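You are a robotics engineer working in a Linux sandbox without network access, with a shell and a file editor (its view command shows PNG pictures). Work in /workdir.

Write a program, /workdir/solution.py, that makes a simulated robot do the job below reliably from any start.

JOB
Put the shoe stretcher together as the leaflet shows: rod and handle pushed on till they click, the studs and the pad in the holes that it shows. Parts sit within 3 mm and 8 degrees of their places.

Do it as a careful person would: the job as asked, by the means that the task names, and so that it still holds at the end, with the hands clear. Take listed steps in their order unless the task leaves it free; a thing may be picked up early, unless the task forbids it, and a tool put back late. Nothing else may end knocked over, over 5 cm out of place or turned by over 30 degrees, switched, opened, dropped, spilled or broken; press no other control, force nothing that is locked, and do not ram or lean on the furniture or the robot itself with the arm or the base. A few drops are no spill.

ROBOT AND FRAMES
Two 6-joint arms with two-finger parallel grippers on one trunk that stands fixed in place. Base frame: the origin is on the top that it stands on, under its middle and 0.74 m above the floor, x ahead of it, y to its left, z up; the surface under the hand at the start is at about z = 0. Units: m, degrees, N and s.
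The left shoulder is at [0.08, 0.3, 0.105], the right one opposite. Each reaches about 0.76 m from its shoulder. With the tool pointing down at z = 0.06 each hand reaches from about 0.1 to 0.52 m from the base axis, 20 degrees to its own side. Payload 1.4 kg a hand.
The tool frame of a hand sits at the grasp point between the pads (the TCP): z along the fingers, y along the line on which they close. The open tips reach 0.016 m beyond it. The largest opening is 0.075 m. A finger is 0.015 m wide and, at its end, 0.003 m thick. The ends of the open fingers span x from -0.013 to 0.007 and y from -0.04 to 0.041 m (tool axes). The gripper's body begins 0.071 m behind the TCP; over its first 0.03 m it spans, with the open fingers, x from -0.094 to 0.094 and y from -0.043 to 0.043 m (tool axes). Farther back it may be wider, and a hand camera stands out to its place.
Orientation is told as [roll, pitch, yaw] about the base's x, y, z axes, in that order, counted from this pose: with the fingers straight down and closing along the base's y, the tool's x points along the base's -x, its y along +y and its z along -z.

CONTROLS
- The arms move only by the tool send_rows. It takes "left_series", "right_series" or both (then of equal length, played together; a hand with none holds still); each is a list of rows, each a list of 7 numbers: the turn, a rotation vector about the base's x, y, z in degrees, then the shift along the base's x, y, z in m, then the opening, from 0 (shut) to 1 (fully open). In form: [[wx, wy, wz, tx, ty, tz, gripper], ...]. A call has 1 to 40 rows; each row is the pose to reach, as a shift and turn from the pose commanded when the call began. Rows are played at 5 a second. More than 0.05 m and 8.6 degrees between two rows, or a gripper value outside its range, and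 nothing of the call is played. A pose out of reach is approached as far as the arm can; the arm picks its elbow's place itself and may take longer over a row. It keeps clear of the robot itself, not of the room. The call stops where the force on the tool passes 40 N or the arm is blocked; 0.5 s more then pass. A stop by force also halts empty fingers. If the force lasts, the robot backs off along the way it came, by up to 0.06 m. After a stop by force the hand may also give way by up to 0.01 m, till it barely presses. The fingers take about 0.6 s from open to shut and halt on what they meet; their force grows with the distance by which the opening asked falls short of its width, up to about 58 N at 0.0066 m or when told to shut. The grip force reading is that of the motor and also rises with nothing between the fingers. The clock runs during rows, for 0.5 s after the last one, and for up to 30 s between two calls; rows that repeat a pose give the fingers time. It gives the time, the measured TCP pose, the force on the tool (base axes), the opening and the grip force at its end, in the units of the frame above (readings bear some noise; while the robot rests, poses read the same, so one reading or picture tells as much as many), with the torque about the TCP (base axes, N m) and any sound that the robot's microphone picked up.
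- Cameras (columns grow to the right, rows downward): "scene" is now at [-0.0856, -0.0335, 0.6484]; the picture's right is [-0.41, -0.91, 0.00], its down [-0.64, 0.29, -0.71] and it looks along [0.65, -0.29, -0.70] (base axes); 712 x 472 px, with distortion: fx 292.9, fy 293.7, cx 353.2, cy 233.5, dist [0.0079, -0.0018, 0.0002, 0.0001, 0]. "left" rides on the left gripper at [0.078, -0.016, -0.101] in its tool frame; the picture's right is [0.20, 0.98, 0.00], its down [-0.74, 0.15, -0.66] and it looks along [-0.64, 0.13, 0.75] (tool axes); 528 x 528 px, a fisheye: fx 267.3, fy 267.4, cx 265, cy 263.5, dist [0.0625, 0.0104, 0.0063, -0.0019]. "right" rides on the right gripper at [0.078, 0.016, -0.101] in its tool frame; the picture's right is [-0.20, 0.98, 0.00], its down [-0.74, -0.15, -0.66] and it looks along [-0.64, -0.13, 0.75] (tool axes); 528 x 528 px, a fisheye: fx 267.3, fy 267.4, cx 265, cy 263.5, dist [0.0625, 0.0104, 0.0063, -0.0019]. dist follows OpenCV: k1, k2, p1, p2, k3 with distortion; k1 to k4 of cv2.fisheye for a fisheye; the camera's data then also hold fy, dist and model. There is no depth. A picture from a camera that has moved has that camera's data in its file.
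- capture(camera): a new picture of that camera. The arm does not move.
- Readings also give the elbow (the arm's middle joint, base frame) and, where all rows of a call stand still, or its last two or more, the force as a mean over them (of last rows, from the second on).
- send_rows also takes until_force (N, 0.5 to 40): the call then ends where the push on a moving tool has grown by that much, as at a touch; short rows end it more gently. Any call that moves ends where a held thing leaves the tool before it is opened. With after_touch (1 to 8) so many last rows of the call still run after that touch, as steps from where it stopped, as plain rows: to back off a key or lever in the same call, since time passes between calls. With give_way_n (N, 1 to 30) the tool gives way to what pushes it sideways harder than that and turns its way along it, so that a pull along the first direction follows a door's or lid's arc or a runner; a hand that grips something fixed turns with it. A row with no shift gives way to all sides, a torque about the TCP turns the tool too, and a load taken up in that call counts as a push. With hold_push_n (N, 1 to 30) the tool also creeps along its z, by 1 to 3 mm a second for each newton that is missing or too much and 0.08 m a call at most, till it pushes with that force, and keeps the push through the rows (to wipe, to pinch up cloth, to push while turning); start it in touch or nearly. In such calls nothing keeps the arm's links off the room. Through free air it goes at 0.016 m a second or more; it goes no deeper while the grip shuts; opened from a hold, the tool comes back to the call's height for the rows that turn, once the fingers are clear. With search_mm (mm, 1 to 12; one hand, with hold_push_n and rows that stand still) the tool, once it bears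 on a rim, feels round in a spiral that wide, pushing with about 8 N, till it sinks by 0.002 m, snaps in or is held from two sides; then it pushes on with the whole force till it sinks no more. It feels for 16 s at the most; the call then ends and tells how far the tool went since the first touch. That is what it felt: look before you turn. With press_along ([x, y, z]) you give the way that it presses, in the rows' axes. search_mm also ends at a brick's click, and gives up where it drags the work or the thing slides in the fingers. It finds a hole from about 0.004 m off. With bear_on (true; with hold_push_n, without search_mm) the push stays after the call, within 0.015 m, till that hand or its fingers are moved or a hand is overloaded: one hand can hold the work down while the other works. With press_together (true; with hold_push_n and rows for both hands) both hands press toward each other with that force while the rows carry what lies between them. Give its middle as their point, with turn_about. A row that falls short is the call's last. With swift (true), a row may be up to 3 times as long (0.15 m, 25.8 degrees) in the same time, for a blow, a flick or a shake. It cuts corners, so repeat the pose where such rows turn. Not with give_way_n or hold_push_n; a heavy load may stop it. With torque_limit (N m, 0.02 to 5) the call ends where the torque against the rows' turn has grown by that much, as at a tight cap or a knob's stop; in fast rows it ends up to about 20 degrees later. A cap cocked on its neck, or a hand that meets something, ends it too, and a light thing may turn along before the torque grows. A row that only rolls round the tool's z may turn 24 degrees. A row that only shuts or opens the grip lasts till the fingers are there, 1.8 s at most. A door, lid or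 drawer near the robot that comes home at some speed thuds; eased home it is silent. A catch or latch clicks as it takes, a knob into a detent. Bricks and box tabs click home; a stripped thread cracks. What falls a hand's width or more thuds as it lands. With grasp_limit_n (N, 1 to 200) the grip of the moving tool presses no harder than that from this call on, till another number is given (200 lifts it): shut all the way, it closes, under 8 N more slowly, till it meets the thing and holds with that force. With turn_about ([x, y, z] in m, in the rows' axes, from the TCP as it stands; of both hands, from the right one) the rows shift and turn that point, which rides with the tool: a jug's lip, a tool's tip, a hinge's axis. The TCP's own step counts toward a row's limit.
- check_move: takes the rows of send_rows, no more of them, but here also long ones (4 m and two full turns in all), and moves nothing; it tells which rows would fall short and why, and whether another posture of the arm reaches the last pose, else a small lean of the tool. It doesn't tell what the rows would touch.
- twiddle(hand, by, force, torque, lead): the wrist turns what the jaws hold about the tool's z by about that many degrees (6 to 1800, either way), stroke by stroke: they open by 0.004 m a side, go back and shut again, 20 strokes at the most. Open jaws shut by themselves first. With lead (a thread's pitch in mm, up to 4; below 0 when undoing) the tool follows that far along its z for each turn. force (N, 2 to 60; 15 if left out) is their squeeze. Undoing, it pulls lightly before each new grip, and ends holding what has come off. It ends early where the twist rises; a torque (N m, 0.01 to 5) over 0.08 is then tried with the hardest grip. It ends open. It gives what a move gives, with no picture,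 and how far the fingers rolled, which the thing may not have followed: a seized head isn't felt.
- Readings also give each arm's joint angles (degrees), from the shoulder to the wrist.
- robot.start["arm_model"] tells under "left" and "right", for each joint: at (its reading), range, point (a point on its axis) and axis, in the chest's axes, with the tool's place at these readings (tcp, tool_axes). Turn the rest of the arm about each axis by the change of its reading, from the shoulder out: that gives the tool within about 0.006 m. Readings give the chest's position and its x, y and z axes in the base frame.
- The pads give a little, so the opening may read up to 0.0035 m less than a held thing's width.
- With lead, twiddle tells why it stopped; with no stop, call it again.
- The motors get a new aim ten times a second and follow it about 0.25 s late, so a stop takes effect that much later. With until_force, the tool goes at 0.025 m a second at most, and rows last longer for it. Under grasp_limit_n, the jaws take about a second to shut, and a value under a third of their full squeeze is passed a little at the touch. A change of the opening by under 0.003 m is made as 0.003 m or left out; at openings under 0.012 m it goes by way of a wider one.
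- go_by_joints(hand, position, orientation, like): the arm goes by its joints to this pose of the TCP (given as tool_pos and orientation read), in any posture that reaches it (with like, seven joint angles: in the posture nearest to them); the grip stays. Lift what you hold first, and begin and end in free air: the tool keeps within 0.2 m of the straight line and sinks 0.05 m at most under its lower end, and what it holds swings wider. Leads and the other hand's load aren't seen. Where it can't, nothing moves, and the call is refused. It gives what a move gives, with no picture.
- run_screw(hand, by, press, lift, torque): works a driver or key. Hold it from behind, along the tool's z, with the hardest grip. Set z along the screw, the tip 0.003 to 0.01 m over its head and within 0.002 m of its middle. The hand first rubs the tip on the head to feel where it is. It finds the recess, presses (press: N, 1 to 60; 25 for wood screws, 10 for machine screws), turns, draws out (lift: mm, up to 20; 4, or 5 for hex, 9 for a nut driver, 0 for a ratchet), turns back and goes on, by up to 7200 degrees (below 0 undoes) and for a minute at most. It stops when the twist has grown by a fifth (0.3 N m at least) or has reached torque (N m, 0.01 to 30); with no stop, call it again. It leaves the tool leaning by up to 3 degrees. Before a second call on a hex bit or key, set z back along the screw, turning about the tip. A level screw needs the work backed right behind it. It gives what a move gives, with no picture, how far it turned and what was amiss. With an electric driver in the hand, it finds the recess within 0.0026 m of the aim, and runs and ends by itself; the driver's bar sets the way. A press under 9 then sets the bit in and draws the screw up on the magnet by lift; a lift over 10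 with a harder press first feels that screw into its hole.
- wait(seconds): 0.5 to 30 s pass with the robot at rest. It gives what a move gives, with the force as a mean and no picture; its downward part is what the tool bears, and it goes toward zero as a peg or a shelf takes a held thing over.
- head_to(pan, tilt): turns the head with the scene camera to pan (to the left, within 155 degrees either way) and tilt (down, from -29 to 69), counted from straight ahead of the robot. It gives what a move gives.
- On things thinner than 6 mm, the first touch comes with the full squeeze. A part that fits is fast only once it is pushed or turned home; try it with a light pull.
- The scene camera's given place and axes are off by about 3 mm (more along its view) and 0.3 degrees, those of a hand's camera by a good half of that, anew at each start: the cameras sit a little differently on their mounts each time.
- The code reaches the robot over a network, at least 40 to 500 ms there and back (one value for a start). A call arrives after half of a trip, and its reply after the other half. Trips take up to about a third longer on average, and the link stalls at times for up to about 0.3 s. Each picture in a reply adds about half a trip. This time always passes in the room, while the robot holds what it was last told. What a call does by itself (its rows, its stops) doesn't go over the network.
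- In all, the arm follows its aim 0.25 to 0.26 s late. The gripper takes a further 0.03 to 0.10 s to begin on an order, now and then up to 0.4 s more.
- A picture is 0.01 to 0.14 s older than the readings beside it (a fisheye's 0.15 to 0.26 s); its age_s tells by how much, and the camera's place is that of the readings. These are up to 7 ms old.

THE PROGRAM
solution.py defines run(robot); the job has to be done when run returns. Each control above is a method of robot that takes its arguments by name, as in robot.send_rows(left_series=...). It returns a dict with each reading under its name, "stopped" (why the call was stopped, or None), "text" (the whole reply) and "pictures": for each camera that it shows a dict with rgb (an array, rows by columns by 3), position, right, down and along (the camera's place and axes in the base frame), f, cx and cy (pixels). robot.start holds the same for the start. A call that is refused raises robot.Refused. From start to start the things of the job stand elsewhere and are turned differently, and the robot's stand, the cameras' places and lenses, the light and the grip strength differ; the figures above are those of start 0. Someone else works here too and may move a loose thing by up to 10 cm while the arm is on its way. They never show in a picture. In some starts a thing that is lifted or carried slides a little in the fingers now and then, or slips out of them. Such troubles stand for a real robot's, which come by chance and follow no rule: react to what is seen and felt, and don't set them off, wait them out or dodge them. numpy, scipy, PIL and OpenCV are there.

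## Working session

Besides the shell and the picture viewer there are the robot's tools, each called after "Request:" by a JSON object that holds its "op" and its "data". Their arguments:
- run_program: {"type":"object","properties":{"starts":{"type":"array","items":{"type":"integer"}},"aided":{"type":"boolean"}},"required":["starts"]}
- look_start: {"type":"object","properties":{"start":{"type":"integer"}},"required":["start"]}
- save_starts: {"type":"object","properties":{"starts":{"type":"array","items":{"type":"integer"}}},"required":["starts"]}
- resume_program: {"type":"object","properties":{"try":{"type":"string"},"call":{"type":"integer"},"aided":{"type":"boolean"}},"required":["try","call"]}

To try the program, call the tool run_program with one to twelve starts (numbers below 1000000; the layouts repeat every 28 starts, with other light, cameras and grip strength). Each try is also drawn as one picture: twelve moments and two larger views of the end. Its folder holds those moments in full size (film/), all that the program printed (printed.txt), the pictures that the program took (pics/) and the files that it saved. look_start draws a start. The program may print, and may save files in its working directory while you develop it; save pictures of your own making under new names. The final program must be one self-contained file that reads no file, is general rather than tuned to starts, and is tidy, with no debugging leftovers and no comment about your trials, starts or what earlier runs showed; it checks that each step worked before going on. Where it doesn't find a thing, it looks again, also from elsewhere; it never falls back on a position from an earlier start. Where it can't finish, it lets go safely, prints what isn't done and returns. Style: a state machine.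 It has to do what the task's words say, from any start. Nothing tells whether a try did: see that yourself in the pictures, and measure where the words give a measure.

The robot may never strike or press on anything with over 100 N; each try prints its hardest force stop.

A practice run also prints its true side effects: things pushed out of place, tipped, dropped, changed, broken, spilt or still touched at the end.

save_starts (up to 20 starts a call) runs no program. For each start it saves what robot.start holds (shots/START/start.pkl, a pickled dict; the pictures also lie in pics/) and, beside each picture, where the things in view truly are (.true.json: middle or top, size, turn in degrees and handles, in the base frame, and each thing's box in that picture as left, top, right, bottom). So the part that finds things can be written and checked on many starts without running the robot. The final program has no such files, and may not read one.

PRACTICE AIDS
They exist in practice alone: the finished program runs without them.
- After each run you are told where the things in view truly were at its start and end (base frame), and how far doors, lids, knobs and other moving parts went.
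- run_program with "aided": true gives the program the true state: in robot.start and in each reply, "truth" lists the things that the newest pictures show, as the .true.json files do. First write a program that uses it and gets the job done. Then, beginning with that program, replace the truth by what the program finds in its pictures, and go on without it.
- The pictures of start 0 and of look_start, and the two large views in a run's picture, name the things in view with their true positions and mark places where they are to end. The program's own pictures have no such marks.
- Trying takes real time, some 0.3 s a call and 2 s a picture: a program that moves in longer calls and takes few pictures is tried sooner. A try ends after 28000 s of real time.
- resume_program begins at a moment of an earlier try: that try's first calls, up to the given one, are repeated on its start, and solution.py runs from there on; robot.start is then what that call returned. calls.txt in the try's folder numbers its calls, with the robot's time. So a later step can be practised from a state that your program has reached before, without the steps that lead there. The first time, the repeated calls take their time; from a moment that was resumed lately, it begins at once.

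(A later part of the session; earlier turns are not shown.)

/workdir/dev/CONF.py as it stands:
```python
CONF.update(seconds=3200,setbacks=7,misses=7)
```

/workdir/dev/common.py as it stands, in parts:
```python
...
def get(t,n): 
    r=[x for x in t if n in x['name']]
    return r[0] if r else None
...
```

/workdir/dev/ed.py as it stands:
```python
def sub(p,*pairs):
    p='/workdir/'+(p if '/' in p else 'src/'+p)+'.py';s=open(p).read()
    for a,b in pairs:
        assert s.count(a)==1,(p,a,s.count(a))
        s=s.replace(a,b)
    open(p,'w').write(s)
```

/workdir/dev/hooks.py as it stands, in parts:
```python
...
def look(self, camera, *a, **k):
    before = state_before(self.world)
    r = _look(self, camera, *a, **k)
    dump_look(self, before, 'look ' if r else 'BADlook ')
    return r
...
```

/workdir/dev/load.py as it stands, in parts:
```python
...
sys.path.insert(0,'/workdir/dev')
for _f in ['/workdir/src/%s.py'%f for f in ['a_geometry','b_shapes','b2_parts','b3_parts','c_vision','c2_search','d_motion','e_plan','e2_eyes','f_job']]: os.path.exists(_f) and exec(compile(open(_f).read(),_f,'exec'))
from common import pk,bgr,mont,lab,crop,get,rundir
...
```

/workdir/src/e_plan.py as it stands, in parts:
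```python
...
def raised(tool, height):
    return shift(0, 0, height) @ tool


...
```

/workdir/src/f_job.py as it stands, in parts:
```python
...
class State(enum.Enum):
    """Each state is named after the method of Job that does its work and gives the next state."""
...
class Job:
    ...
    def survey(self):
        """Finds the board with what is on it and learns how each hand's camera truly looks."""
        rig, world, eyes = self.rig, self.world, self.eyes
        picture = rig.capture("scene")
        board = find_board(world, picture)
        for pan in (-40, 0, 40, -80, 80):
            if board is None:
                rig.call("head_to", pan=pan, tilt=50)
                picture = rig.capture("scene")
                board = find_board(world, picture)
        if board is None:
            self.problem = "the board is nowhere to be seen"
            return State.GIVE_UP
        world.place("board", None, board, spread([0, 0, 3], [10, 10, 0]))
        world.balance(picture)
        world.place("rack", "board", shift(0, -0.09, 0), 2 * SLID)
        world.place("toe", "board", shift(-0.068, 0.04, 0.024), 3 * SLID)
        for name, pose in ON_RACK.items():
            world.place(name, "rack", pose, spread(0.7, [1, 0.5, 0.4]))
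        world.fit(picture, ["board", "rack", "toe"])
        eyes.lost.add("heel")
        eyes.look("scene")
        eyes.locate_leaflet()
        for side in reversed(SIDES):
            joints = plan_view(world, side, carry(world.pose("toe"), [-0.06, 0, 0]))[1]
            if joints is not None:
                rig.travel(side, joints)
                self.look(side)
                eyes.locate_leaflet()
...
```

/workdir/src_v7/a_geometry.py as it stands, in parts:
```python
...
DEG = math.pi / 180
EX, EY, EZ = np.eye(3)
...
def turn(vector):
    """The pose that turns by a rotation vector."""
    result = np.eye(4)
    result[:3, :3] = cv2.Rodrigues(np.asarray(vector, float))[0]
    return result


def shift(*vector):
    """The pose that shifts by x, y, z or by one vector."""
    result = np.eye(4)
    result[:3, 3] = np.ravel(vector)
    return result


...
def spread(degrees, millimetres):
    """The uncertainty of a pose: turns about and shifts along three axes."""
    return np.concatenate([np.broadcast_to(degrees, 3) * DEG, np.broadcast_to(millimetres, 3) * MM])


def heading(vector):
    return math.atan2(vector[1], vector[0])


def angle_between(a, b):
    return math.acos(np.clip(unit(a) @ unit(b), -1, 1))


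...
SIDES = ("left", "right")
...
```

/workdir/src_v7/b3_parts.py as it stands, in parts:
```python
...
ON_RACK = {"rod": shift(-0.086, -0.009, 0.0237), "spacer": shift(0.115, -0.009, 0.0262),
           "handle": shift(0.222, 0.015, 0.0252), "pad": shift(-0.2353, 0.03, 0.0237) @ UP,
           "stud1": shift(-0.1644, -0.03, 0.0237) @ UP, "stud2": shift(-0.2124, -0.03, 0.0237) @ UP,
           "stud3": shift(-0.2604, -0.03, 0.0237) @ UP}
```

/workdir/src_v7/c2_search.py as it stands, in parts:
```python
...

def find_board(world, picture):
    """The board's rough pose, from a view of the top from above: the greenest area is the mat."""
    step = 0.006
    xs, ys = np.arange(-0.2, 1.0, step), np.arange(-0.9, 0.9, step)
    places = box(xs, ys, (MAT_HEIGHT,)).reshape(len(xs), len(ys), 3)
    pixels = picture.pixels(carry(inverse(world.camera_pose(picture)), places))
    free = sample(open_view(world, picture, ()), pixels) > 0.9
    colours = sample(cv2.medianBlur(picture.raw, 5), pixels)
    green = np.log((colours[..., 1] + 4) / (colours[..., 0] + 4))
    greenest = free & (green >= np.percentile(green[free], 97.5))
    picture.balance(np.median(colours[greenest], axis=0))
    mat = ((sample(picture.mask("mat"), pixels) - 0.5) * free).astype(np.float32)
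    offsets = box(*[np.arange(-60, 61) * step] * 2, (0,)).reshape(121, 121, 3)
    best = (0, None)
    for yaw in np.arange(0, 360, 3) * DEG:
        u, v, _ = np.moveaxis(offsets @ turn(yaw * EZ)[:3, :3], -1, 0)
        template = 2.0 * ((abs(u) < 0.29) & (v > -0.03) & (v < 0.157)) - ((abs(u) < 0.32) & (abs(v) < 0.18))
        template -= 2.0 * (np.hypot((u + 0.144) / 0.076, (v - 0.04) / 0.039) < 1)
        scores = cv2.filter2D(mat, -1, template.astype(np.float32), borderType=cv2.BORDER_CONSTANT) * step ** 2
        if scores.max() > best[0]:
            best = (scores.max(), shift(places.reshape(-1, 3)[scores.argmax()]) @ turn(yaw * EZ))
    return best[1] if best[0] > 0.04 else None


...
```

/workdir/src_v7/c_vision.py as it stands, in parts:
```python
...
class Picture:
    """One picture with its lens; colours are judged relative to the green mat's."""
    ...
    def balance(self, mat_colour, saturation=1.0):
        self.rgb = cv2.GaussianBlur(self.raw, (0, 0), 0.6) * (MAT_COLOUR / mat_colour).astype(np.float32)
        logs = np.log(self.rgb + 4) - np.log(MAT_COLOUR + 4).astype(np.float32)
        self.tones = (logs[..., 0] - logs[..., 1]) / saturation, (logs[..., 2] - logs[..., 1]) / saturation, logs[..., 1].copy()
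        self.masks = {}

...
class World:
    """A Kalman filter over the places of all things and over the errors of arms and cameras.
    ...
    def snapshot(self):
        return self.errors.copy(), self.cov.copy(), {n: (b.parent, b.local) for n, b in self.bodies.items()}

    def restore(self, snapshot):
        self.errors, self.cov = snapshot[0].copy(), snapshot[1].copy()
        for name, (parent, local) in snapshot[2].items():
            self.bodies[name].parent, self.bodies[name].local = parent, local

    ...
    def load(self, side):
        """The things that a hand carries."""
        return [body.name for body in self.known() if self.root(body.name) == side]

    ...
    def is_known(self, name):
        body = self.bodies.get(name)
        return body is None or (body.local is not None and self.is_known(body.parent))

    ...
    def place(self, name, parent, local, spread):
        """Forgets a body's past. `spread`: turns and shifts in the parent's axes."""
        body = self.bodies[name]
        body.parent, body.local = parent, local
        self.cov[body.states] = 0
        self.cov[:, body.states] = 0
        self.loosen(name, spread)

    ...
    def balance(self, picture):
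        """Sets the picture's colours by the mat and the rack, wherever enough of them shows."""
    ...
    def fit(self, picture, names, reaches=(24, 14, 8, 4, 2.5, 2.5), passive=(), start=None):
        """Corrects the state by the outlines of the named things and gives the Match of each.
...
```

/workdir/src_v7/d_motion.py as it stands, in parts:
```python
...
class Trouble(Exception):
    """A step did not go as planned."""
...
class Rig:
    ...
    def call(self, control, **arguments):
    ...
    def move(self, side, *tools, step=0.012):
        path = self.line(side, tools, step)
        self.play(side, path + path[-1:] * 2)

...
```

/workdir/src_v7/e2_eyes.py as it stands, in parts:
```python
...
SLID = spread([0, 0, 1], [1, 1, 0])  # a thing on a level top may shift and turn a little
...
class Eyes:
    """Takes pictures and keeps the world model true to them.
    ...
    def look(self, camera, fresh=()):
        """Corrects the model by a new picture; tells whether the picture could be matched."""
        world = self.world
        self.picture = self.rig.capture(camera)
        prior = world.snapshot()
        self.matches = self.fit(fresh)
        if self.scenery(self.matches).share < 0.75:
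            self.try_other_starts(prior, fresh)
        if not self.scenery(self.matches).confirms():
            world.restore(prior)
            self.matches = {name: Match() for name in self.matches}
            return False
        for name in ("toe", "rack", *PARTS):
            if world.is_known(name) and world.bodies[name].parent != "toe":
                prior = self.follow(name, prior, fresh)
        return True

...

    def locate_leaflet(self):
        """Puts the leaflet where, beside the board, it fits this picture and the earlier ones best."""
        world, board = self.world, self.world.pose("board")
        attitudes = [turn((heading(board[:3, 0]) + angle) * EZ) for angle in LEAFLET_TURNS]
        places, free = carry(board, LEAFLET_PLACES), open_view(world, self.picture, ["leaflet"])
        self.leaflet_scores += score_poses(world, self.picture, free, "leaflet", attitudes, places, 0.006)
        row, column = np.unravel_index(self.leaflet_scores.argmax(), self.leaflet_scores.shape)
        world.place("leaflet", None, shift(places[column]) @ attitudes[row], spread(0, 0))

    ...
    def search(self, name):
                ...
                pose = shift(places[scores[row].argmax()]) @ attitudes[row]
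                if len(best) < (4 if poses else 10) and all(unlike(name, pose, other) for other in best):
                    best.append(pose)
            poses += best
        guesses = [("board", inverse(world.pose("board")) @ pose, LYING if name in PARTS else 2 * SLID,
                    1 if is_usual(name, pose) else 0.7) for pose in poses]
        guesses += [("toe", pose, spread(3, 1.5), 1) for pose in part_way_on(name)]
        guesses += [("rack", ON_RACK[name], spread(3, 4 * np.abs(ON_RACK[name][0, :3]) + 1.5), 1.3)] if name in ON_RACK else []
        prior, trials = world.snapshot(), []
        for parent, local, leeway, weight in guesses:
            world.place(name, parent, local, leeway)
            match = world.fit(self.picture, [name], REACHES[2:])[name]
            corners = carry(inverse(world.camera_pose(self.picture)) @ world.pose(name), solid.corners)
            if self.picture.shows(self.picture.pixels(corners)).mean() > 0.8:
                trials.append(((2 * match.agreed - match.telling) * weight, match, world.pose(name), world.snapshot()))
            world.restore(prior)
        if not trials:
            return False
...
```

```bash
cd /workdir && sed -n 1,200p src/c_vision.py; sed -n 400,500p src/c_vision.py; cat dev/common.py | head -40
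```

```text
# ---------------------------------------------------------------- pictures

MAT_COLOUR = np.array([85.0, 97.0, 90.0])
DARK = -0.6  # logarithm of brightness, relative to the mat's


def ramp(values, zero, one):
    return np.clip((values - zero) / (one - zero), 0, 1)


def sample(image, pixels):
    flat = pixels.reshape(len(pixels), -1, 2).astype(np.float32)
    values = cv2.remap(image, flat[..., 0], flat[..., 1], cv2.INTER_LINEAR, borderMode=cv2.BORDER_REPLICATE)
    return values.reshape(pixels.shape[:-1] + image.shape[2:])


class Picture:
    """One picture with its lens; colours are judged relative to the green mat's."""

    def __init__(self, camera, data):
        self.camera = camera
        self.raw = np.asarray(data["rgb"], np.float32)
        self.size = np.array(self.raw.shape[1::-1])
        self.focal = np.array([data["f"], data["fy"]])
        self.centre = np.array([data["cx"], data["cy"]])
        self.fisheye = data["model"] == "fisheye"
        self.bend = np.array(data["dist"][:4] if self.fisheye else [*data["dist"][:2], 0, 0])
        self.given_pose = frame(data["right"], data["along"], data["position"])
        self.balance(MAT_COLOUR)

    def balance(self, mat_colour, saturation=1.0):
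        self.rgb = cv2.GaussianBlur(self.raw, (0, 0), 0.6) * (MAT_COLOUR / mat_colour).astype(np.float32)
        logs = np.log(self.rgb + 4) - np.log(MAT_COLOUR + 4).astype(np.float32)
        self.tones = (logs[..., 0] - logs[..., 1]) / saturation, (logs[..., 2] - logs[..., 1]) / saturation, logs[..., 1].copy()
        self.masks = {}

    def _distort(self, t):
        k, s = self.bend, t * t
        return t * (1 + s * (k[0] + s * (k[1] + s * (k[2] + s * k[3]))))

    def pixels(self, points):
        """Where points in the camera's frame appear."""
        off = np.hypot(points[..., 0], points[..., 1])
        angle = np.minimum(np.arctan2(off, points[..., 2]), 1.4)
        radius = self._distort(angle if self.fisheye else np.tan(np.minimum(angle, 1.1)))
        return points[..., :2] * (radius / np.maximum(off, 1e-12))[..., None] * self.focal + self.centre

    def rays(self, pixels):
        plane = (pixels - self.centre) / self.focal
        radius = np.linalg.norm(plane, axis=-1, keepdims=True)
        grid = np.linspace(0, 1.9 if not self.fisheye else 1.4, 1500)
        t = np.interp(radius, self._distort(grid), grid)
        angle = t if self.fisheye else np.arctan(t)
        return np.concatenate([unit(plane) * np.sin(angle), np.cos(angle)], axis=-1)

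    def shows(self, pixels, border=4):
        inside = ((pixels > border) & (pixels < self.size - 1 - border)).all(-1)
        return inside & (np.linalg.norm(pixels - self.centre, axis=-1) < 305) if self.fisheye else inside

    def mask(self, colour):
        """How well each pixel has one of the named colours, from 0 to 1."""
        if colour not in self.masks:
            self.masks[colour] = self._judge(colour, *self.tones).astype(np.float32)
        return self.masks[colour]

    def _judge(self, colour, red, blue, light):
        if colour == "mat":
            return ramp(red - 0.3 * blue, 0.16, 0.05) * ramp(np.abs(blue), 0.22, 0.10) * ramp(light, -1.2, -0.8)
        if colour == "wood":
            return (ramp(red - 0.5 * blue, 0.16, 0.34) * ramp(red + blue, 0.55, 0.35) * ramp(blue, -0.70, -0.52)
                    * ramp(light, -1.1, -0.7))
        if colour == "lit wood":
            brightest = cv2.dilate(self.rgb[..., 0] * self.mask("wood"), np.ones((9, 9)))
            return self.mask("wood") * ramp(self.rgb[..., 0] / (brightest + 1), 0.62, 0.82)
        if colour == "beech":
            return self.mask("wood") * (0.55 + 0.45 * ramp(red, 0.32, 0.39))
        if colour == "brass":
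            return ramp(blue + 0.6 * red, -0.17, -0.38) * ramp(blue, -0.35, -0.55)
        if colour == "red":
            return ramp(red + blue, 0.35, 0.70) * ramp(red, 0.4, 0.65)
        if colour == "blue":
            return ramp(blue - 0.3 * red, 0.06, 0.22)
        if colour == "steel":
            return ramp(red, 0.04, 0.11) * ramp(red - blue, 0.55, 0.35) * ramp(red, 0.33, 0.26) * ramp(light, -0.6, -0.4)
        if colour == "hole":
            around = cv2.morphologyEx(self.rgb[..., 0].copy(), cv2.MORPH_CLOSE, np.ones((27, 27)))
            return ramp(self.rgb[..., 0] / (around + 1), 0.75, 0.45)
        grey = ramp(blue, -0.16, -0.05) * ramp(blue, 0.40, 0.28) * ramp(red, 0.45, 0.3)
        if colour == "finger":
            return ramp(light, -0.15, -0.4) * ramp(blue, -0.35, -0.2) * ramp(np.abs(red - 0.15), 0.35, 0.2)
        if colour == "black":
            return grey * ramp(light, 0.05, -0.2) * np.maximum(ramp(red + blue, 0.03, 0.12), ramp(light, -0.45, -0.7))
        white = grey * ramp(light, 0.15, 0.4)
        if colour == "white in shade":
            return np.maximum(white, grey * ramp(red, 0.05, 0.11) * ramp(red - blue, 0.36, 0.24) * ramp(light, -0.5, -0.3))
        return white

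    def find_edges(self, pixels, normals, reach, colour):
        """Along each outward normal, the offset at which `colour` ends, and how sure that is.

        Sureness is -1 where there is nothing to be seen: the colour goes on past the outline, or all is dark.
        """
        steps = np.arange(-math.ceil(reach.max()) - 2.5, math.ceil(reach.max()) + 2.6, 0.5)
        line = pixels[:, None] + steps[:, None] * normals[:, None]
        along = (normals[:, ::-1] * [1, -1])[:, None]
        signal = 300 * self.tones[0][..., None].repeat(2, -1) if colour == "steel" else self.rgb  # steel mirrors lamps
        rgb = sum(sample(signal, line + k * along) for k in (-1, 0, 1)) / 3
        mask = sample(self.mask(colour), line)
        slope = (rgb[:, 7:-3] - rgb[:, 3:-7])
        slope = np.linalg.norm(slope - 0.45 * slope.mean(-1, keepdims=True), axis=-1)
        inner, outer = np.maximum(mask[:, :-10], mask[:, 2:-8]), np.minimum(mask[:, 10:], mask[:, 8:-2])
        sure = (inner - outer) * ramp(slope, 3, 12)
        steps = steps[5:-5]
        peak = (slope[:, 1:-1] >= slope[:, :-2]) & (slope[:, 1:-1] > slope[:, 2:])
        near = np.abs(steps[1:-1]) / reach[:, None]
        score = sure[:, 1:-1] * peak * (near <= 1) * (1 - 0.5 * near) * np.minimum(slope[:, 1:-1], 60) ** 0.3
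        rows, best = np.arange(len(pixels)), score.argmax(1) + 1
        before, at, after = (slope[rows, best + k] for k in (-1, 0, 1))
        offset = steps[best] + 0.25 * (before - after) / np.minimum(before - 2 * at + after, -1e-6)
        sure = np.where(score[rows, best - 1] > 0, sure[rows, best], 0)
        flanks = np.abs(np.abs(np.arange(mask.shape[1]) - mask.shape[1] // 2) - 5) <= 1
        blank = (mask[:, flanks].min(1) > 0.25) | (sample(self.tones[2], line[:, flanks]).max(1) < DARK)
        found = np.where(sure > 0.25, offset, np.nan)
        beside = np.lib.stride_tricks.sliding_window_view(np.pad(found, 3, constant_values=np.nan), 7)
        support = (np.abs(beside - found[:, None]) < 1 + 0.15 * reach[:, None]).sum(1)
        return offset, np.where(support >= 3, sure * support / 7, -1.0 * blank)


# ---------------------------------------------------------------- the world as the robot believes it

class Body:
    """A rigid thing, placed relative to a parent: another body, a hand or the base (None)."""

    def __init__(self, name, states):
        self.name, self.states = name, states
        self.parent = None
        self.local = None


class Outline:
    """Points on the visible outline of one solid in one picture."""

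    def __init__(self, body, solid, points, normals):
        self.body, self.solid, self.points, self.normals = body, solid, points, normals


class Match:
    """How a thing's outline agrees with a picture: points on an edge, points that tell anything, all points."""

    def __init__(self, agreed=0, telling=0, shown=0):
        self.agreed, self.telling, self.shown = agreed, telling, shown
        self.share = agreed / max(telling, 0.5 * shown, 1)

    def __add__(self, other):
        return Match(self.agreed + other.agreed, self.telling + other.telling, self.shown + other.shown)

    def confirms(self):
        return self.agreed >= 12 and self.share >= 0.6

    def refutes(self, least=15, share=0.4):
        return self.telling >= least and self.agreed < share * self.telling


class World:
    """A Kalman filter over the places of all things and over the errors of arms and cameras.

    An arm's errors are its joints' offsets, their sag under the arm's weight, a shift of its foot,
    a slack that fades as it moves, and its camera's seat. Pictures correct everything together, by
    matching the outlines of the things' models to colour edges.
    """

    ARM_SPREAD = np.concatenate([
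        np.array([1.5, 1.5, 1.5, 3, 3, 3]) * DEG, np.array([0, 0.6, 0.6, 6, 6, 0]) * 1e-3, [5 * MM] * 3,
        [0.25 * DEG] * 3, [0.8 * MM] * 3, [0.2 * DEG] * 3, [1.3 * MM, 1.3 * MM, 2.5 * MM]])
    OFFSET, SAG, FOOT, SLACK, SEAT = slice(0, 6), slice(6, 12), slice(12, 15), slice(15, 21), slice(21, 27)
    USUAL_SAG = np.array([0, 1, 1, 10, 10, 0]) * 1e-3
    SCENE_SPREAD = np.array([0.3 * DEG] * 3 + [3 * MM, 3 * MM, 5 * MM])

    def __init__(self, start):
        count = len(self.ARM_SPREAD)
        self.states = {"left": slice(0, count), "right": slice(count, 2 * count),
                       "scene": slice(2 * count, 2 * count + 6)}
        first = 2 * count + 6
        self.bodies = {name: Body(name, slice(first + 6 * i, first + 6 * i + 6)) for i, name in enumerate(SHAPES)}
        self.errors = np.zeros(first)
        for side in SIDES:
            self.errors[self.states[side]][self.SAG] = self.USUAL_SAG
        spread = np.concatenate([self.ARM_SPREAD, self.ARM_SPREAD, self.SCENE_SPREAD, np.zeros(6 * len(SHAPES))])
        self.cov = np.diag(spread ** 2)
        self.joints = {side: read_joints(start, side) for side in SIDES}
        self.opening = {side: start[side + "_opening"] for side in SIDES}
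        self.mount = {side: inverse(read_tool(start, side)) @ Picture(side, start["pictures"][side]).given_pose
                      for side in SIDES}
        self.mount_readings = {side: 0 for side in SIDES}
        self.colours = {}

    # -- arms

    def learn_mount(self, picture):
        """Averages the readings of a camera's place on its hand."""
            keep[keep] = ~self.hidden(points[keep], camera[:3, 3], solids, name, solid)
            keep = np.flatnonzero(keep)
            if len(keep) > 2:
                keep = keep[::1 + len(keep) // solid.samples]
                result.append(Outline(name, solid, points[keep], normals[keep]))
        return result

    def colours_on(self, picture, name, xs, ys, z):
        """The colours at the visible ones of a grid of points on a thing."""
        camera = self.camera_pose(picture)
        points = carry(self.pose(name), box(np.arange(*xs, 0.012), np.arange(*ys, 0.012), (z,)))
        pixels = picture.pixels(carry(inverse(camera), points))
        keep = picture.shows(pixels) & ~self.hidden(points, camera[:3, 3], self.placed_solids(picture.camera))
        return sample(cv2.blur(picture.raw, (3, 3)), pixels[keep]) if keep.any() else np.zeros((0, 3))

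    def balance(self, picture):
        """Sets the picture's colours by the mat and the rack, wherever enough of them shows."""
        mat, saturation = self.colours.get(picture.camera, (None, 1.0))
        colours = self.colours_on(picture, "board", (-0.27, 0.28), (-0.005, 0.14), 0.001)
        if len(colours) > (5 if mat is None else 40):
            redness = (colours[:, 0] + 1) / (colours[:, 1] + 1)
            mat = np.median(colours[redness < np.percentile(redness, 30) + 0.06], axis=0)
            colours = self.colours_on(picture, "rack", (-0.27, 0.28), (-0.045, 0.05), 0.009) if self.is_known("rack") else []
            if len(colours) > 40:
                logs = np.log(colours * MAT_COLOUR / mat + 4) - np.log(MAT_COLOUR + 4)
                saturation = float(np.clip(np.median(logs[:, 0] - logs[:, 1]) / 0.30, 0.75, 1.3))
            self.colours[picture.camera] = mat, saturation
        picture.balance(MAT_COLOUR if mat is None else mat, saturation)

    def measure(self, picture, outline, slopes, reach):
        """For each outline point: how far outside it the edge lies (pixels), and how sure that is."""
        local = carry(inverse(self.camera_pose(picture)), outline.points)
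        outward = outline.normals @ self.camera_pose(picture)[:3, :3]
        pixels = picture.pixels(local)
        normals = unit(picture.pixels(local + 1e-5 * outward) - pixels)
        spread = np.sqrt(np.maximum(np.einsum("ij,ij->i", slopes @ self.cov, slopes), 0))
        offset, sure = picture.find_edges(pixels, normals, np.minimum(3 * spread + 2.5, reach), outline.solid.colour)
        seen = picture.rays(pixels + offset[:, None] * normals)
        return picture.focal[0] * np.einsum("ij,ij->i", seen, outward), sure

    def fit(self, picture, names, reaches=(24, 14, 8, 4, 2.5, 2.5), passive=(), start=None):
        """Corrects the state by the outlines of the named things and gives the Match of each.

        The search for edges narrows through `reaches` (pixels) and begins a step `start` from the
        present state. `passive` things are only compared.
        """
        prior, total = self.snapshot(), np.zeros(len(self.cov)) if start is None else start
        self._step(total)
        for reach in reaches:
            eye, camera_twists = self.camera_pose(picture)[:3, 3], self.camera_twists(picture)
            twists = {name: self.twists(name) - camera_twists for name in names}
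            information, pull = np.zeros_like(self.cov), np.zeros(len(self.cov))
            matched = {name: np.zeros(3) for name in names}
            for outline in self.outlines(picture, names):
                scale = picture.focal[0] / np.linalg.norm(outline.points - eye, axis=1, keepdims=True)
                slopes = scale * np.hstack([np.cross(outline.points, outline.normals), outline.normals])
                slopes = slopes @ twists[outline.body]
                offset, sure = self.measure(picture, outline, slopes, reach)
                noise = np.hypot(0.6, outline.solid.roughness * scale[:, 0])
                weight = np.maximum(sure, 0) * (outline.body not in passive) / (noise ** 2 + (reach / 10) ** 2)
                weight /= 1 + (offset / np.maximum(reach / 3, noise)) ** 2
                target, common = offset + slopes @ total, weight @ slopes
                share = 1 / (weight.sum() + 1 / outline.solid.blur ** 2)  # an outline may seem evenly too wide
                information += slopes.T @ (weight[:, None] * slopes) - share * np.outer(common, common)
                pull += (weight * target) @ slopes - share * common * (weight @ target)
                matched[outline.body] += [np.sum((sure > 0) & (np.abs(offset) < 0.6 + noise)), np.sum(sure >= 0), len(sure)]
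            cov = np.linalg.solve(np.eye(len(total)) + prior[1] @ information, prior[1])
            total = cov @ pull
            self.restore(prior)
            self._step(total)
        self.cov = (cov + cov.T) / 2
        return {name: Match(*counts) for name, counts in matched.items()}


import json,pickle,numpy as np,cv2
def project(cam,P):
    P=np.asarray(P,float).reshape(-1,3)-np.asarray(cam['position'])
    x=P@np.asarray(cam['right']);y=P@np.asarray(cam['down']);z=P@np.asarray(cam['along'])
    k=cam['dist']
    if cam['model']=='fisheye':
        r=np.hypot(x,y);th=np.arctan2(r,z);t2=th*th
        td=th*(1+t2*(k[0]+t2*(k[1]+t2*(k[2]+t2*k[3]))))
        s=td/np.maximum(r,1e-12);a=x*s;b=y*s
    else:
        a=x/z;b=y/z;r2=a*a+b*b;d=1+r2*(k[0]+r2*(k[1]+r2*k[4]))
        a,b=a*d+2*k[2]*a*b+k[3]*(r2+2*a*a),b*d+k[2]*(r2+2*b*b)+2*k[3]*a*b
    return np.c_[cam['f']*a+cam['cx'],cam['fy']*b+cam['cy']]
def warp(cam,img,O,U,V,ur,vr,res):
    u=np.arange(ur[0],ur[1],res);v=np.arange(vr[0],vr[1],res)
    uu,vv=np.meshgrid(u,v)
    P=np.asarray(O)+uu[...,None]*np.asarray(U)+vv[...,None]*np.asarray(V)
    px=project(cam,P).reshape(len(v),len(u),2).astype(np.float32)
    return cv2.remap(img,px[...,0],px[...,1],cv2.INTER_CUBIC)
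def load(s):
    d=pickle.load(open(f'shots/{s}/start.pkl','rb'))
    t=json.load(open(f'shots/{s}/pics/000_scene.true.json'))['things']
    return d,t
def get(t,n): 
    r=[x for x in t if n in x['name']]
    return r[0] if r else None
def pk(f): return pickle.load(open(f,'rb'))
def bgr(c): return np.ascontiguousarray(c['rgb'][...,::-1])
def mont(ims,n,f='v/a.png'):
    h=max(i.shape[0] for i in ims);w=max(i.shape[1] for i in ims)
    ims=[cv2.copyMakeBorder(i if i.ndim==3 else cv2.cvtColor(i,cv2.COLOR_GRAY2BGR),0,h-i.shape[0],0,w-i.shape[1],cv2.BORDER_CONSTANT) for i in ims]
    while len(ims)%n: ims.append(np.zeros_like(ims[0]))
    cv2.imwrite(f,np.vstack([np.hstack(ims[i:i+n]) for i in range(0,len(ims),n)]))
def lab(im,t):
    im=np.ascontiguousarray(im);cv2.putText(im,str(t),(3,15),0,.5,(0,255,255),1);return im
def crop(im,x0,y0,x1,y1,k=3):
    return cv2.resize(im[y0:y1,x0:x1],None,fx=k,fy=k,interpolation=cv2.INTER_CUBIC)


def rundir(spec):
```

```bash
cd /workdir && cp -r src src_v8 && python3 - <<'E'
exec(open('/workdir/dev/ed.py').read())
sub('c2_search',
('''def find_board(world, picture):
    """The board's rough pose, from a view of the top from above: the greenest area is the mat."""''',
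'''def likely_boards(world, picture):
    """Rough poses that the board may have, from a view of the top from above: the greenest area is the mat."""'''),
('''    best = (0, None)
    for yaw in np.arange(0, 360, 3) * DEG:''','''    trials, result = [], []
    for yaw in np.arange(0, 360, 3) * DEG:'''),
('''        if scores.max() > best[0]:
            best = (scores.max(), shift(places.reshape(-1, 3)[scores.argmax()]) @ turn(yaw * EZ))
    return best[1] if best[0] > 0.04 else None
''','''        trials.append((scores.max(), shift(places.reshape(-1, 3)[scores.argmax()]) @ turn(yaw * EZ)))
    for score, pose in sorted(trials, key=lambda trial: -trial[0]):
        if score > 0.02 and all(angle_between(pose[:3, 0], other[:3, 0]) > 8 * DEG for other in result):
            result.append(pose)
    return result[:4]
'''))
E
sed -n 284,335p src/c_vision.py; sed -n 292,310p src/d_motion.py
cat > dev/t84.py <<'E'
exec(open('/workdir/dev/load.py').read())
starts=[int(a) for a in sys.argv[1:]] or sorted(int(x) for x in os.listdir('shots'))
for s in starts:
  d,t=load_start(s);w=World(d);pic=Picture('scene',d['pictures']['scene']);t0=time.time()
  b=get(t,'board')
  def err(P):return np.r_[(P[:2,3]-b['centre'][:2])*1e3,(heading(P[:3,0])/DEG-b['yaw']+180)%360-180].round()
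  prior=w.snapshot();out=[]
  for P in likely_boards(w,pic):
    w.colours.clear()
    w.place("board", None, P, spread([0, 0, 3], [10, 10, 0]))
    w.balance(pic)
    w.place("rack", "board", shift(0, -0.09, 0), 2 * SLID)
    w.place("toe", "board", shift(-0.068, 0.04, 0.024), 3 * SLID)
    for name, pose in ON_RACK.items():
        w.place(name, "rack", pose, spread(0.7, [1, 0.5, 0.4]))
    m=w.fit(pic, ["board", "rack", "toe"])
    out.append('%s>%s '%(err(P).astype(int),err(w.pose('board')).astype(int))+' '.join('%.2f/%d'%(m[n].share,m[n].agreed) for n in m))
    w.restore(prior)
  print(s,s%28,' | '.join(out),'%.1fs'%(time.time()-t0),flush=True)
E
python3 dev/t84.py 31857 100021 100049 100009 100026 0 3 4 20
```

```text
        return result

    def snapshot(self):
        return self.errors.copy(), self.cov.copy(), {n: (b.parent, b.local) for n, b in self.bodies.items()}

    def restore(self, snapshot):
        self.errors, self.cov = snapshot[0].copy(), snapshot[1].copy()
        for name, (parent, local) in snapshot[2].items():
            self.bodies[name].parent, self.bodies[name].local = parent, local

    def _step(self, step):
        self.errors = self.errors + step[:len(self.errors)]
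        for body in self.known():
            body.local = nudged(body.local, step[body.states])

    def root(self, name):
        """The hand that carries a thing, or None."""
        while name in self.bodies:
            name = self.bodies[name].parent
        return name

    def family(self, name):
        """A thing and all that is on it."""
        return [name] + [member for body in self.known() if body.parent == name for member in self.family(body.name)]

    def load(self, side):
        """The things that a hand carries."""
        return [body.name for body in self.known() if self.root(body.name) == side]

    def known(self):
        return [body for body in self.bodies.values() if self.is_known(body.name)]

    def is_known(self, name):
        body = self.bodies.get(name)
        return body is None or (body.local is not None and self.is_known(body.parent))

    # -- changing beliefs about bodies

    def place(self, name, parent, local, spread):
        """Forgets a body's past. `spread`: turns and shifts in the parent's axes."""
        body = self.bodies[name]
        body.parent, body.local = parent, local
        self.cov[body.states] = 0
        self.cov[:, body.states] = 0
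        self.loosen(name, spread)

    def loosen(self, name, spread):
        states = self.bodies[name].states
        self.cov[states, states] += np.diag(np.square(spread))

    def attach(self, name, parent):
        """Gives a body a new parent; it stays where it is."""
    def capture(self, camera):
        picture = Picture(camera, self.call("capture", camera=camera)["pictures"][camera])
        if camera in SIDES:
            self.world.learn_mount(picture)
        if self.world.is_known("board"):
            self.world.balance(picture)
        return picture
31857 21 [  90  100 -178]>[  94   95 -180] 0.50/80 0.50/54 0.00/0 | [6 4 2]>[3 2 0] 0.84/119 1.00/102 0.99/78 | [ 90  88 173]>[  93   92 -180] 0.49/80 0.51/54 0.00/0 | [-12   4  -7]>[-7  1  0] 0.84/98 0.96/99 0.98/83 0.8s
100021 5 [-1 -2  0]>[ 3 -2  0] 0.62/75 0.96/91 0.93/84 | [-13   4  -9]>[ 1 -2  0] 0.66/78 0.96/92 0.94/85 | [17  4  9]>[6 0 0] 0.63/76 0.98/91 0.92/83 | [  83   88 -180]>[  94   92 -180] 0.54/58 0.58/39 0.00/0 0.8s
100049 5 [ 5 -2  0]>[ 5 -2  0] 0.81/103 0.98/100 0.99/96 | [-7  4 -9]>[ 0 -2  0] 0.76/91 0.96/99 0.99/96 | [  95   88 -180]>[ 98  95 180] 0.57/63 0.62/44 0.00/0 | [23  4  9]>[8 0 0] 0.81/103 0.99/100 0.99/96 0.8s
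100009 21 [6 4 2]>[2 1 0] 0.65/84 0.99/92 0.98/55 | [  90   94 -178]>[  92   92 -180] 0.54/74 0.51/49 0.00/0 | [-12   4  -7]>[-7  1  0] 0.77/82 0.97/91 0.98/55 | [ 84  82 173]>[  90   89 -180] 0.53/73 0.51/49 0.00/0 0.7s
100026 10 [-1  3  0]>[ 1 -3  0] 0.56/103 1.00/152 0.87/61 | [11  3  9]>[ 3 -2  0] 0.56/104 1.00/152 0.88/63 | [  89   87 -180]>[  93   90 -180] 0.55/101 0.61/72 0.00/0 | [-13  -3  -9]>[-1 -5  0] 0.56/103 0.99/151 0.87/62 0.8s
0 0 [2 2 0]>[ 5 -2  0] 0.53/99 0.98/139 1.00/57 | [-16  -4  -9]>[ 1 -4 -1] 0.53/99 0.98/139 1.00/57 | [14  2  9]>[ 7 -1  0] 0.53/100 0.98/139 1.00/57 | [  92   86 -180]>[ 96  89 180] 0.66/96 0.54/58 0.00/0 0.7s
3 3 [-2 -4  0]>[-2 -3  0] 0.62/65 0.96/71 0.86/72 | [-14   8  -9]>[-5 -2  0] 0.63/66 0.96/72 0.86/72 | [ 22 -10   9]>[ 2 -4  0] 0.69/71 0.96/72 0.89/72 | [-38  26 -18]>[-14   6  -1] 0.51/52 0.50/37 0.84/76 0.8s
4 4 [-4 -2  0]>[-2 -1  0] 0.64/71 0.98/81 0.95/84 | [-16 -20  -9]>[-8 -8  0] 0.53/57 0.95/80 0.95/83 | [2 4 9]>[-2  1  0] 0.64/71 0.98/81 0.95/84 | [  -4  124 -180]>[  -3  127 -180] 0.68/116 0.59/67 0.00/0 0.8s
20 20 [ 0 -2  0]>[2 0 0] 0.63/77 0.97/90 1.00/94 | [ -6 -14  -9]>[-2 -5  0] 0.55/65 0.96/88 1.00/93 | [12 10  9]>[4 3 0] 0.61/71 0.97/90 1.00/94 | [ 24 -50  18]>[ 18 -68  15] 0.03/3 0.00/0 0.35/17 0.8s
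```

```bash
cd /workdir && python3 - <<'E'
exec(open('/workdir/dev/ed.py').read())
sub('e2_eyes',
('''    def locate_leaflet(self):''','''    def locate_board(self):
        """Searches a new scene picture for the board; tells whether the rack and the toe block bear the find out."""
        world = self.world
        self.picture = self.rig.capture("scene")
        prior, trials = world.snapshot(), []
        for board in likely_boards(world, self.picture):
            world.place("board", None, board, spread([0, 0, 3], [10, 10, 0]))
            world.colours.clear()
            world.balance(self.picture)
            world.place("rack", "board", shift(0, -0.09, 0), 2 * SLID)
            world.place("toe", "board", shift(-0.068, 0.04, 0.024), 3 * SLID)
            for name, pose in ON_RACK.items():
                world.place(name, "rack", pose, spread(0.7, [1, 0.5, 0.4]))
            matches = world.fit(self.picture, ["board", "rack", "toe"])
            match = matches["rack"] + matches["toe"]
            if match.agreed > 60 and match.share > 0.75:
                return True
            world.restore(prior)
        return False

    def locate_leaflet(self):'''),
('        prior, trials = world.snapshot(), []\n        for board in','        prior = world.snapshot()\n        for board in'))
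sub('f_job',
('''        picture = rig.capture("scene")
        board = find_board(world, picture)
        for pan in (-40, 0, 40, -80, 80):
            if board is None:
                rig.call("head_to", pan=pan, tilt=50)
                picture = rig.capture("scene")
                board = find_board(world, picture)
        if board is None:
            self.problem = "the board is nowhere to be seen"
            return State.GIVE_UP
        world.place("board", None, board, spread([0, 0, 3], [10, 10, 0]))
        world.balance(picture)
        world.place("rack", "board", shift(0, -0.09, 0), 2 * SLID)
        world.place("toe", "board", shift(-0.068, 0.04, 0.024), 3 * SLID)
        for name, pose in ON_RACK.items():
            world.place(name, "rack", pose, spread(0.7, [1, 0.5, 0.4]))
        world.fit(picture, ["board", "rack", "toe"])
''','''        pans = [-40, 0, 40, -80, 80]
        while not eyes.locate_board():
            if not pans:
                for side in SIDES:  # a hand may hide it
                    rig.move(side, raised(world.pose(side), 0.04))
                raise Trouble("the board is nowhere to be seen")
            rig.call("head_to", pan=pans.pop(0), tilt=50)
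'''))
E
cat > dev/t84.py <<'E'
exec(open('/workdir/dev/load.py').read())
starts=[int(a) for a in sys.argv[1:]] or sorted(int(x) for x in os.listdir('shots'))
class R:
  def __init__(s,d):s.world=World(d);s.d=d;s.dice=np.random.default_rng(0)
  def capture(s,c):
    p=Picture(c,s.d['pictures'][c])
    if s.world.is_known('board'):s.world.balance(p)
    return p
for s in starts:
  d,t=load_start(s);r=R(d);w=r.world;e=Eyes(r);t0=time.time()
  def err(P,b):return np.r_[(P[:2,3]-b['centre'][:2])*1e3,(heading(P[:3,0])/DEG-b['yaw']+180)%360-180].round().astype(int)
  ok=e.locate_board()
  if not ok:print(s,s%28,'NOT FOUND');continue
  e.lost.add('heel');g=e.look('scene');e.locate_leaflet();m=e.matches
  eb=err(w.pose('board'),get(t,'board'));el=err(w.pose('leaflet'),get(t,'leaflet'))
  bad=np.abs(eb[:2]).max()>8 or abs(eb[2])>1 or not g or e.lost!={'heel'} or np.abs(el[:2]).max()>20 or abs(el[2])>5
  print('!!' if bad else '  ',s,s%28,eb,'leaf',el,g,e.lost,' '.join('%.2f/%d'%(m[n].share,m[n].agreed) for n in ('board','rack','toe')),flush=True)
E
python3 dev/t84.py > v/t84.txt; grep -c . v/t84.txt; grep -v '^  ' v/t84.txt; grep -n "def get_truth\|def err\|locate_leaflet\|survey" dev/hooks.py
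```

```text
9
!! 7 7 [0 4 1] leaf [-35  10 -18] True {'heel'} 0.61/70 0.97/83 0.97/86
74:_locate = Eyes.locate_leaflet
79:Eyes.locate_leaflet = locateTraceback (most recent call last):
  File "/workdir/dev/t84.py", line 15, in <module>
    eb=err(w.pose('board'),get(t,'board'));el=err(w.pose('leaflet'),get(t,'leaflet'))
                                              ~~~^^^^^^^^^^^^^^^^^^^^^^^^^^^^^^^^^^^^
  File "/workdir/dev/t84.py", line 11, in err
    def err(P,b):return np.r_[(P[:2,3]-b['centre'][:2])*1e3,(heading(P[:3,0])/DEG-b['yaw']+180)%360-180].round().astype(int)
                                       ~^^^^^^^^^^
TypeError: 'NoneType' object is not subscriptable
```

```bash
cd /workdir && sed -i "s/el=err(w.pose('leaflet'),get(t,'leaflet'))/el=err(w.pose('leaflet'),get(t,'leaflet')) if get(t,'leaflet') else np.zeros(3)/" dev/t84.py && python3 dev/t84.py > v/t84.txt; grep -c . v/t84.txt; grep -v '^  ' v/t84.txt; grep '\[0. 0. 0.\]' v/t84.txt | cut -c1-20 | tr '\n' ';'; sed -n 70,82p dev/hooks.py
```

```text
108
!! 7 7 [0 4 1] leaf [-35  10 -18] True {'heel'} 0.61/70 0.97/83 0.97/86
!! 12 12 [ 2 -3  0] leaf [-22   9 -14] True {'heel'} 0.53/54 0.97/145 0.96/66
!! 13 13 [-5  9  0] leaf [-6 11 -1] True {'heel'} 0.61/88 1.00/113 0.97/56
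!! 14 14 [7 2 0] leaf [23  3  1] True {'heel'} 0.54/55 0.97/146 0.86/60
!! 20 20 [2 0 0] leaf [-51   4   2] True {'heel'} 0.63/77 0.97/90 1.00/92
!! 21 21 [-1  9  0] leaf [3 6 0] True {'heel'} 0.68/88 0.98/91 1.00/60
!! 25 25 [6 0 0] leaf [-45   2   1] True {'heel'} 0.62/65 0.98/82 0.99/86
!! 27 27 [0 0 0] leaf [-24   2   1] True {'heel'} 0.62/69 0.98/81 0.97/85
!! 110004 20 [2 4 0] leaf [85  9  1] True {'heel'} 0.51/90 0.97/143 0.96/53
!! 110016 4 [ 0 -4  0] leaf [ 35   3 -10] True {'heel'} 0.59/73 0.98/88 0.99/93
!! 110019 7 [ 2 -2  0] leaf [-56  -3 -19] True {'heel'} 0.64/75 0.97/86 0.83/76
!! 110032 20 [ 3 -4  0] leaf [-60  -1   2] True {'heel'} 0.63/83 0.98/95 0.99/98
!! 110044 4 [3 6 0] leaf [115   9   2] True {'heel'} 0.47/92 0.98/80 0.97/84
!! 110047 7 [5 8 1] leaf [-23  13   2] True {'heel'} 0.56/98 0.97/128 1.00/52
!! 110054 14 [2 2 0] leaf [14 19 -9] True {'heel'} 0.60/63 0.97/76 1.00/81
   9 9 [5 5 0] leaf ;   19 19 [0 2 0] lea;   26 26 [-1 -3 -1] ;   110003 19 [ 4 -1 ;   110010 26 [4 3 0];   110021 9 [4 3 0] ;   110031 19 [ 1 -7 ;   110038 26 [5 2 0];   110049 9 [ 5 -2  ;   110059 19 [1 0 0];    r = _search(self, name)
    dump_look(self, before, 'search %s %s %s ' % (name, r, truth_err(self.world, name)))
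    return r
Eyes.search = search
_locate = Eyes.locate_leaflet
def locate(self):
    _locate(self)
    t = [x for x in DEV['truth'] if 'leaflet' in x['name']]; P = self.world.pose('leaflet')
    if t: print('   leaflet off', (P[:2, 3] - t[0]['centre'][:2]) @ P[:2, :2] / MM, '%.0f' % ((heading(P[:3, 0]) / DEG - t[0]['yaw'] + 180) % 360 - 180))
Eyes.locate_leaflet = locate
_follow = Eyes.follow
def follow(self, name, prior, *a):
    old = self.world.bodies[name].local
```

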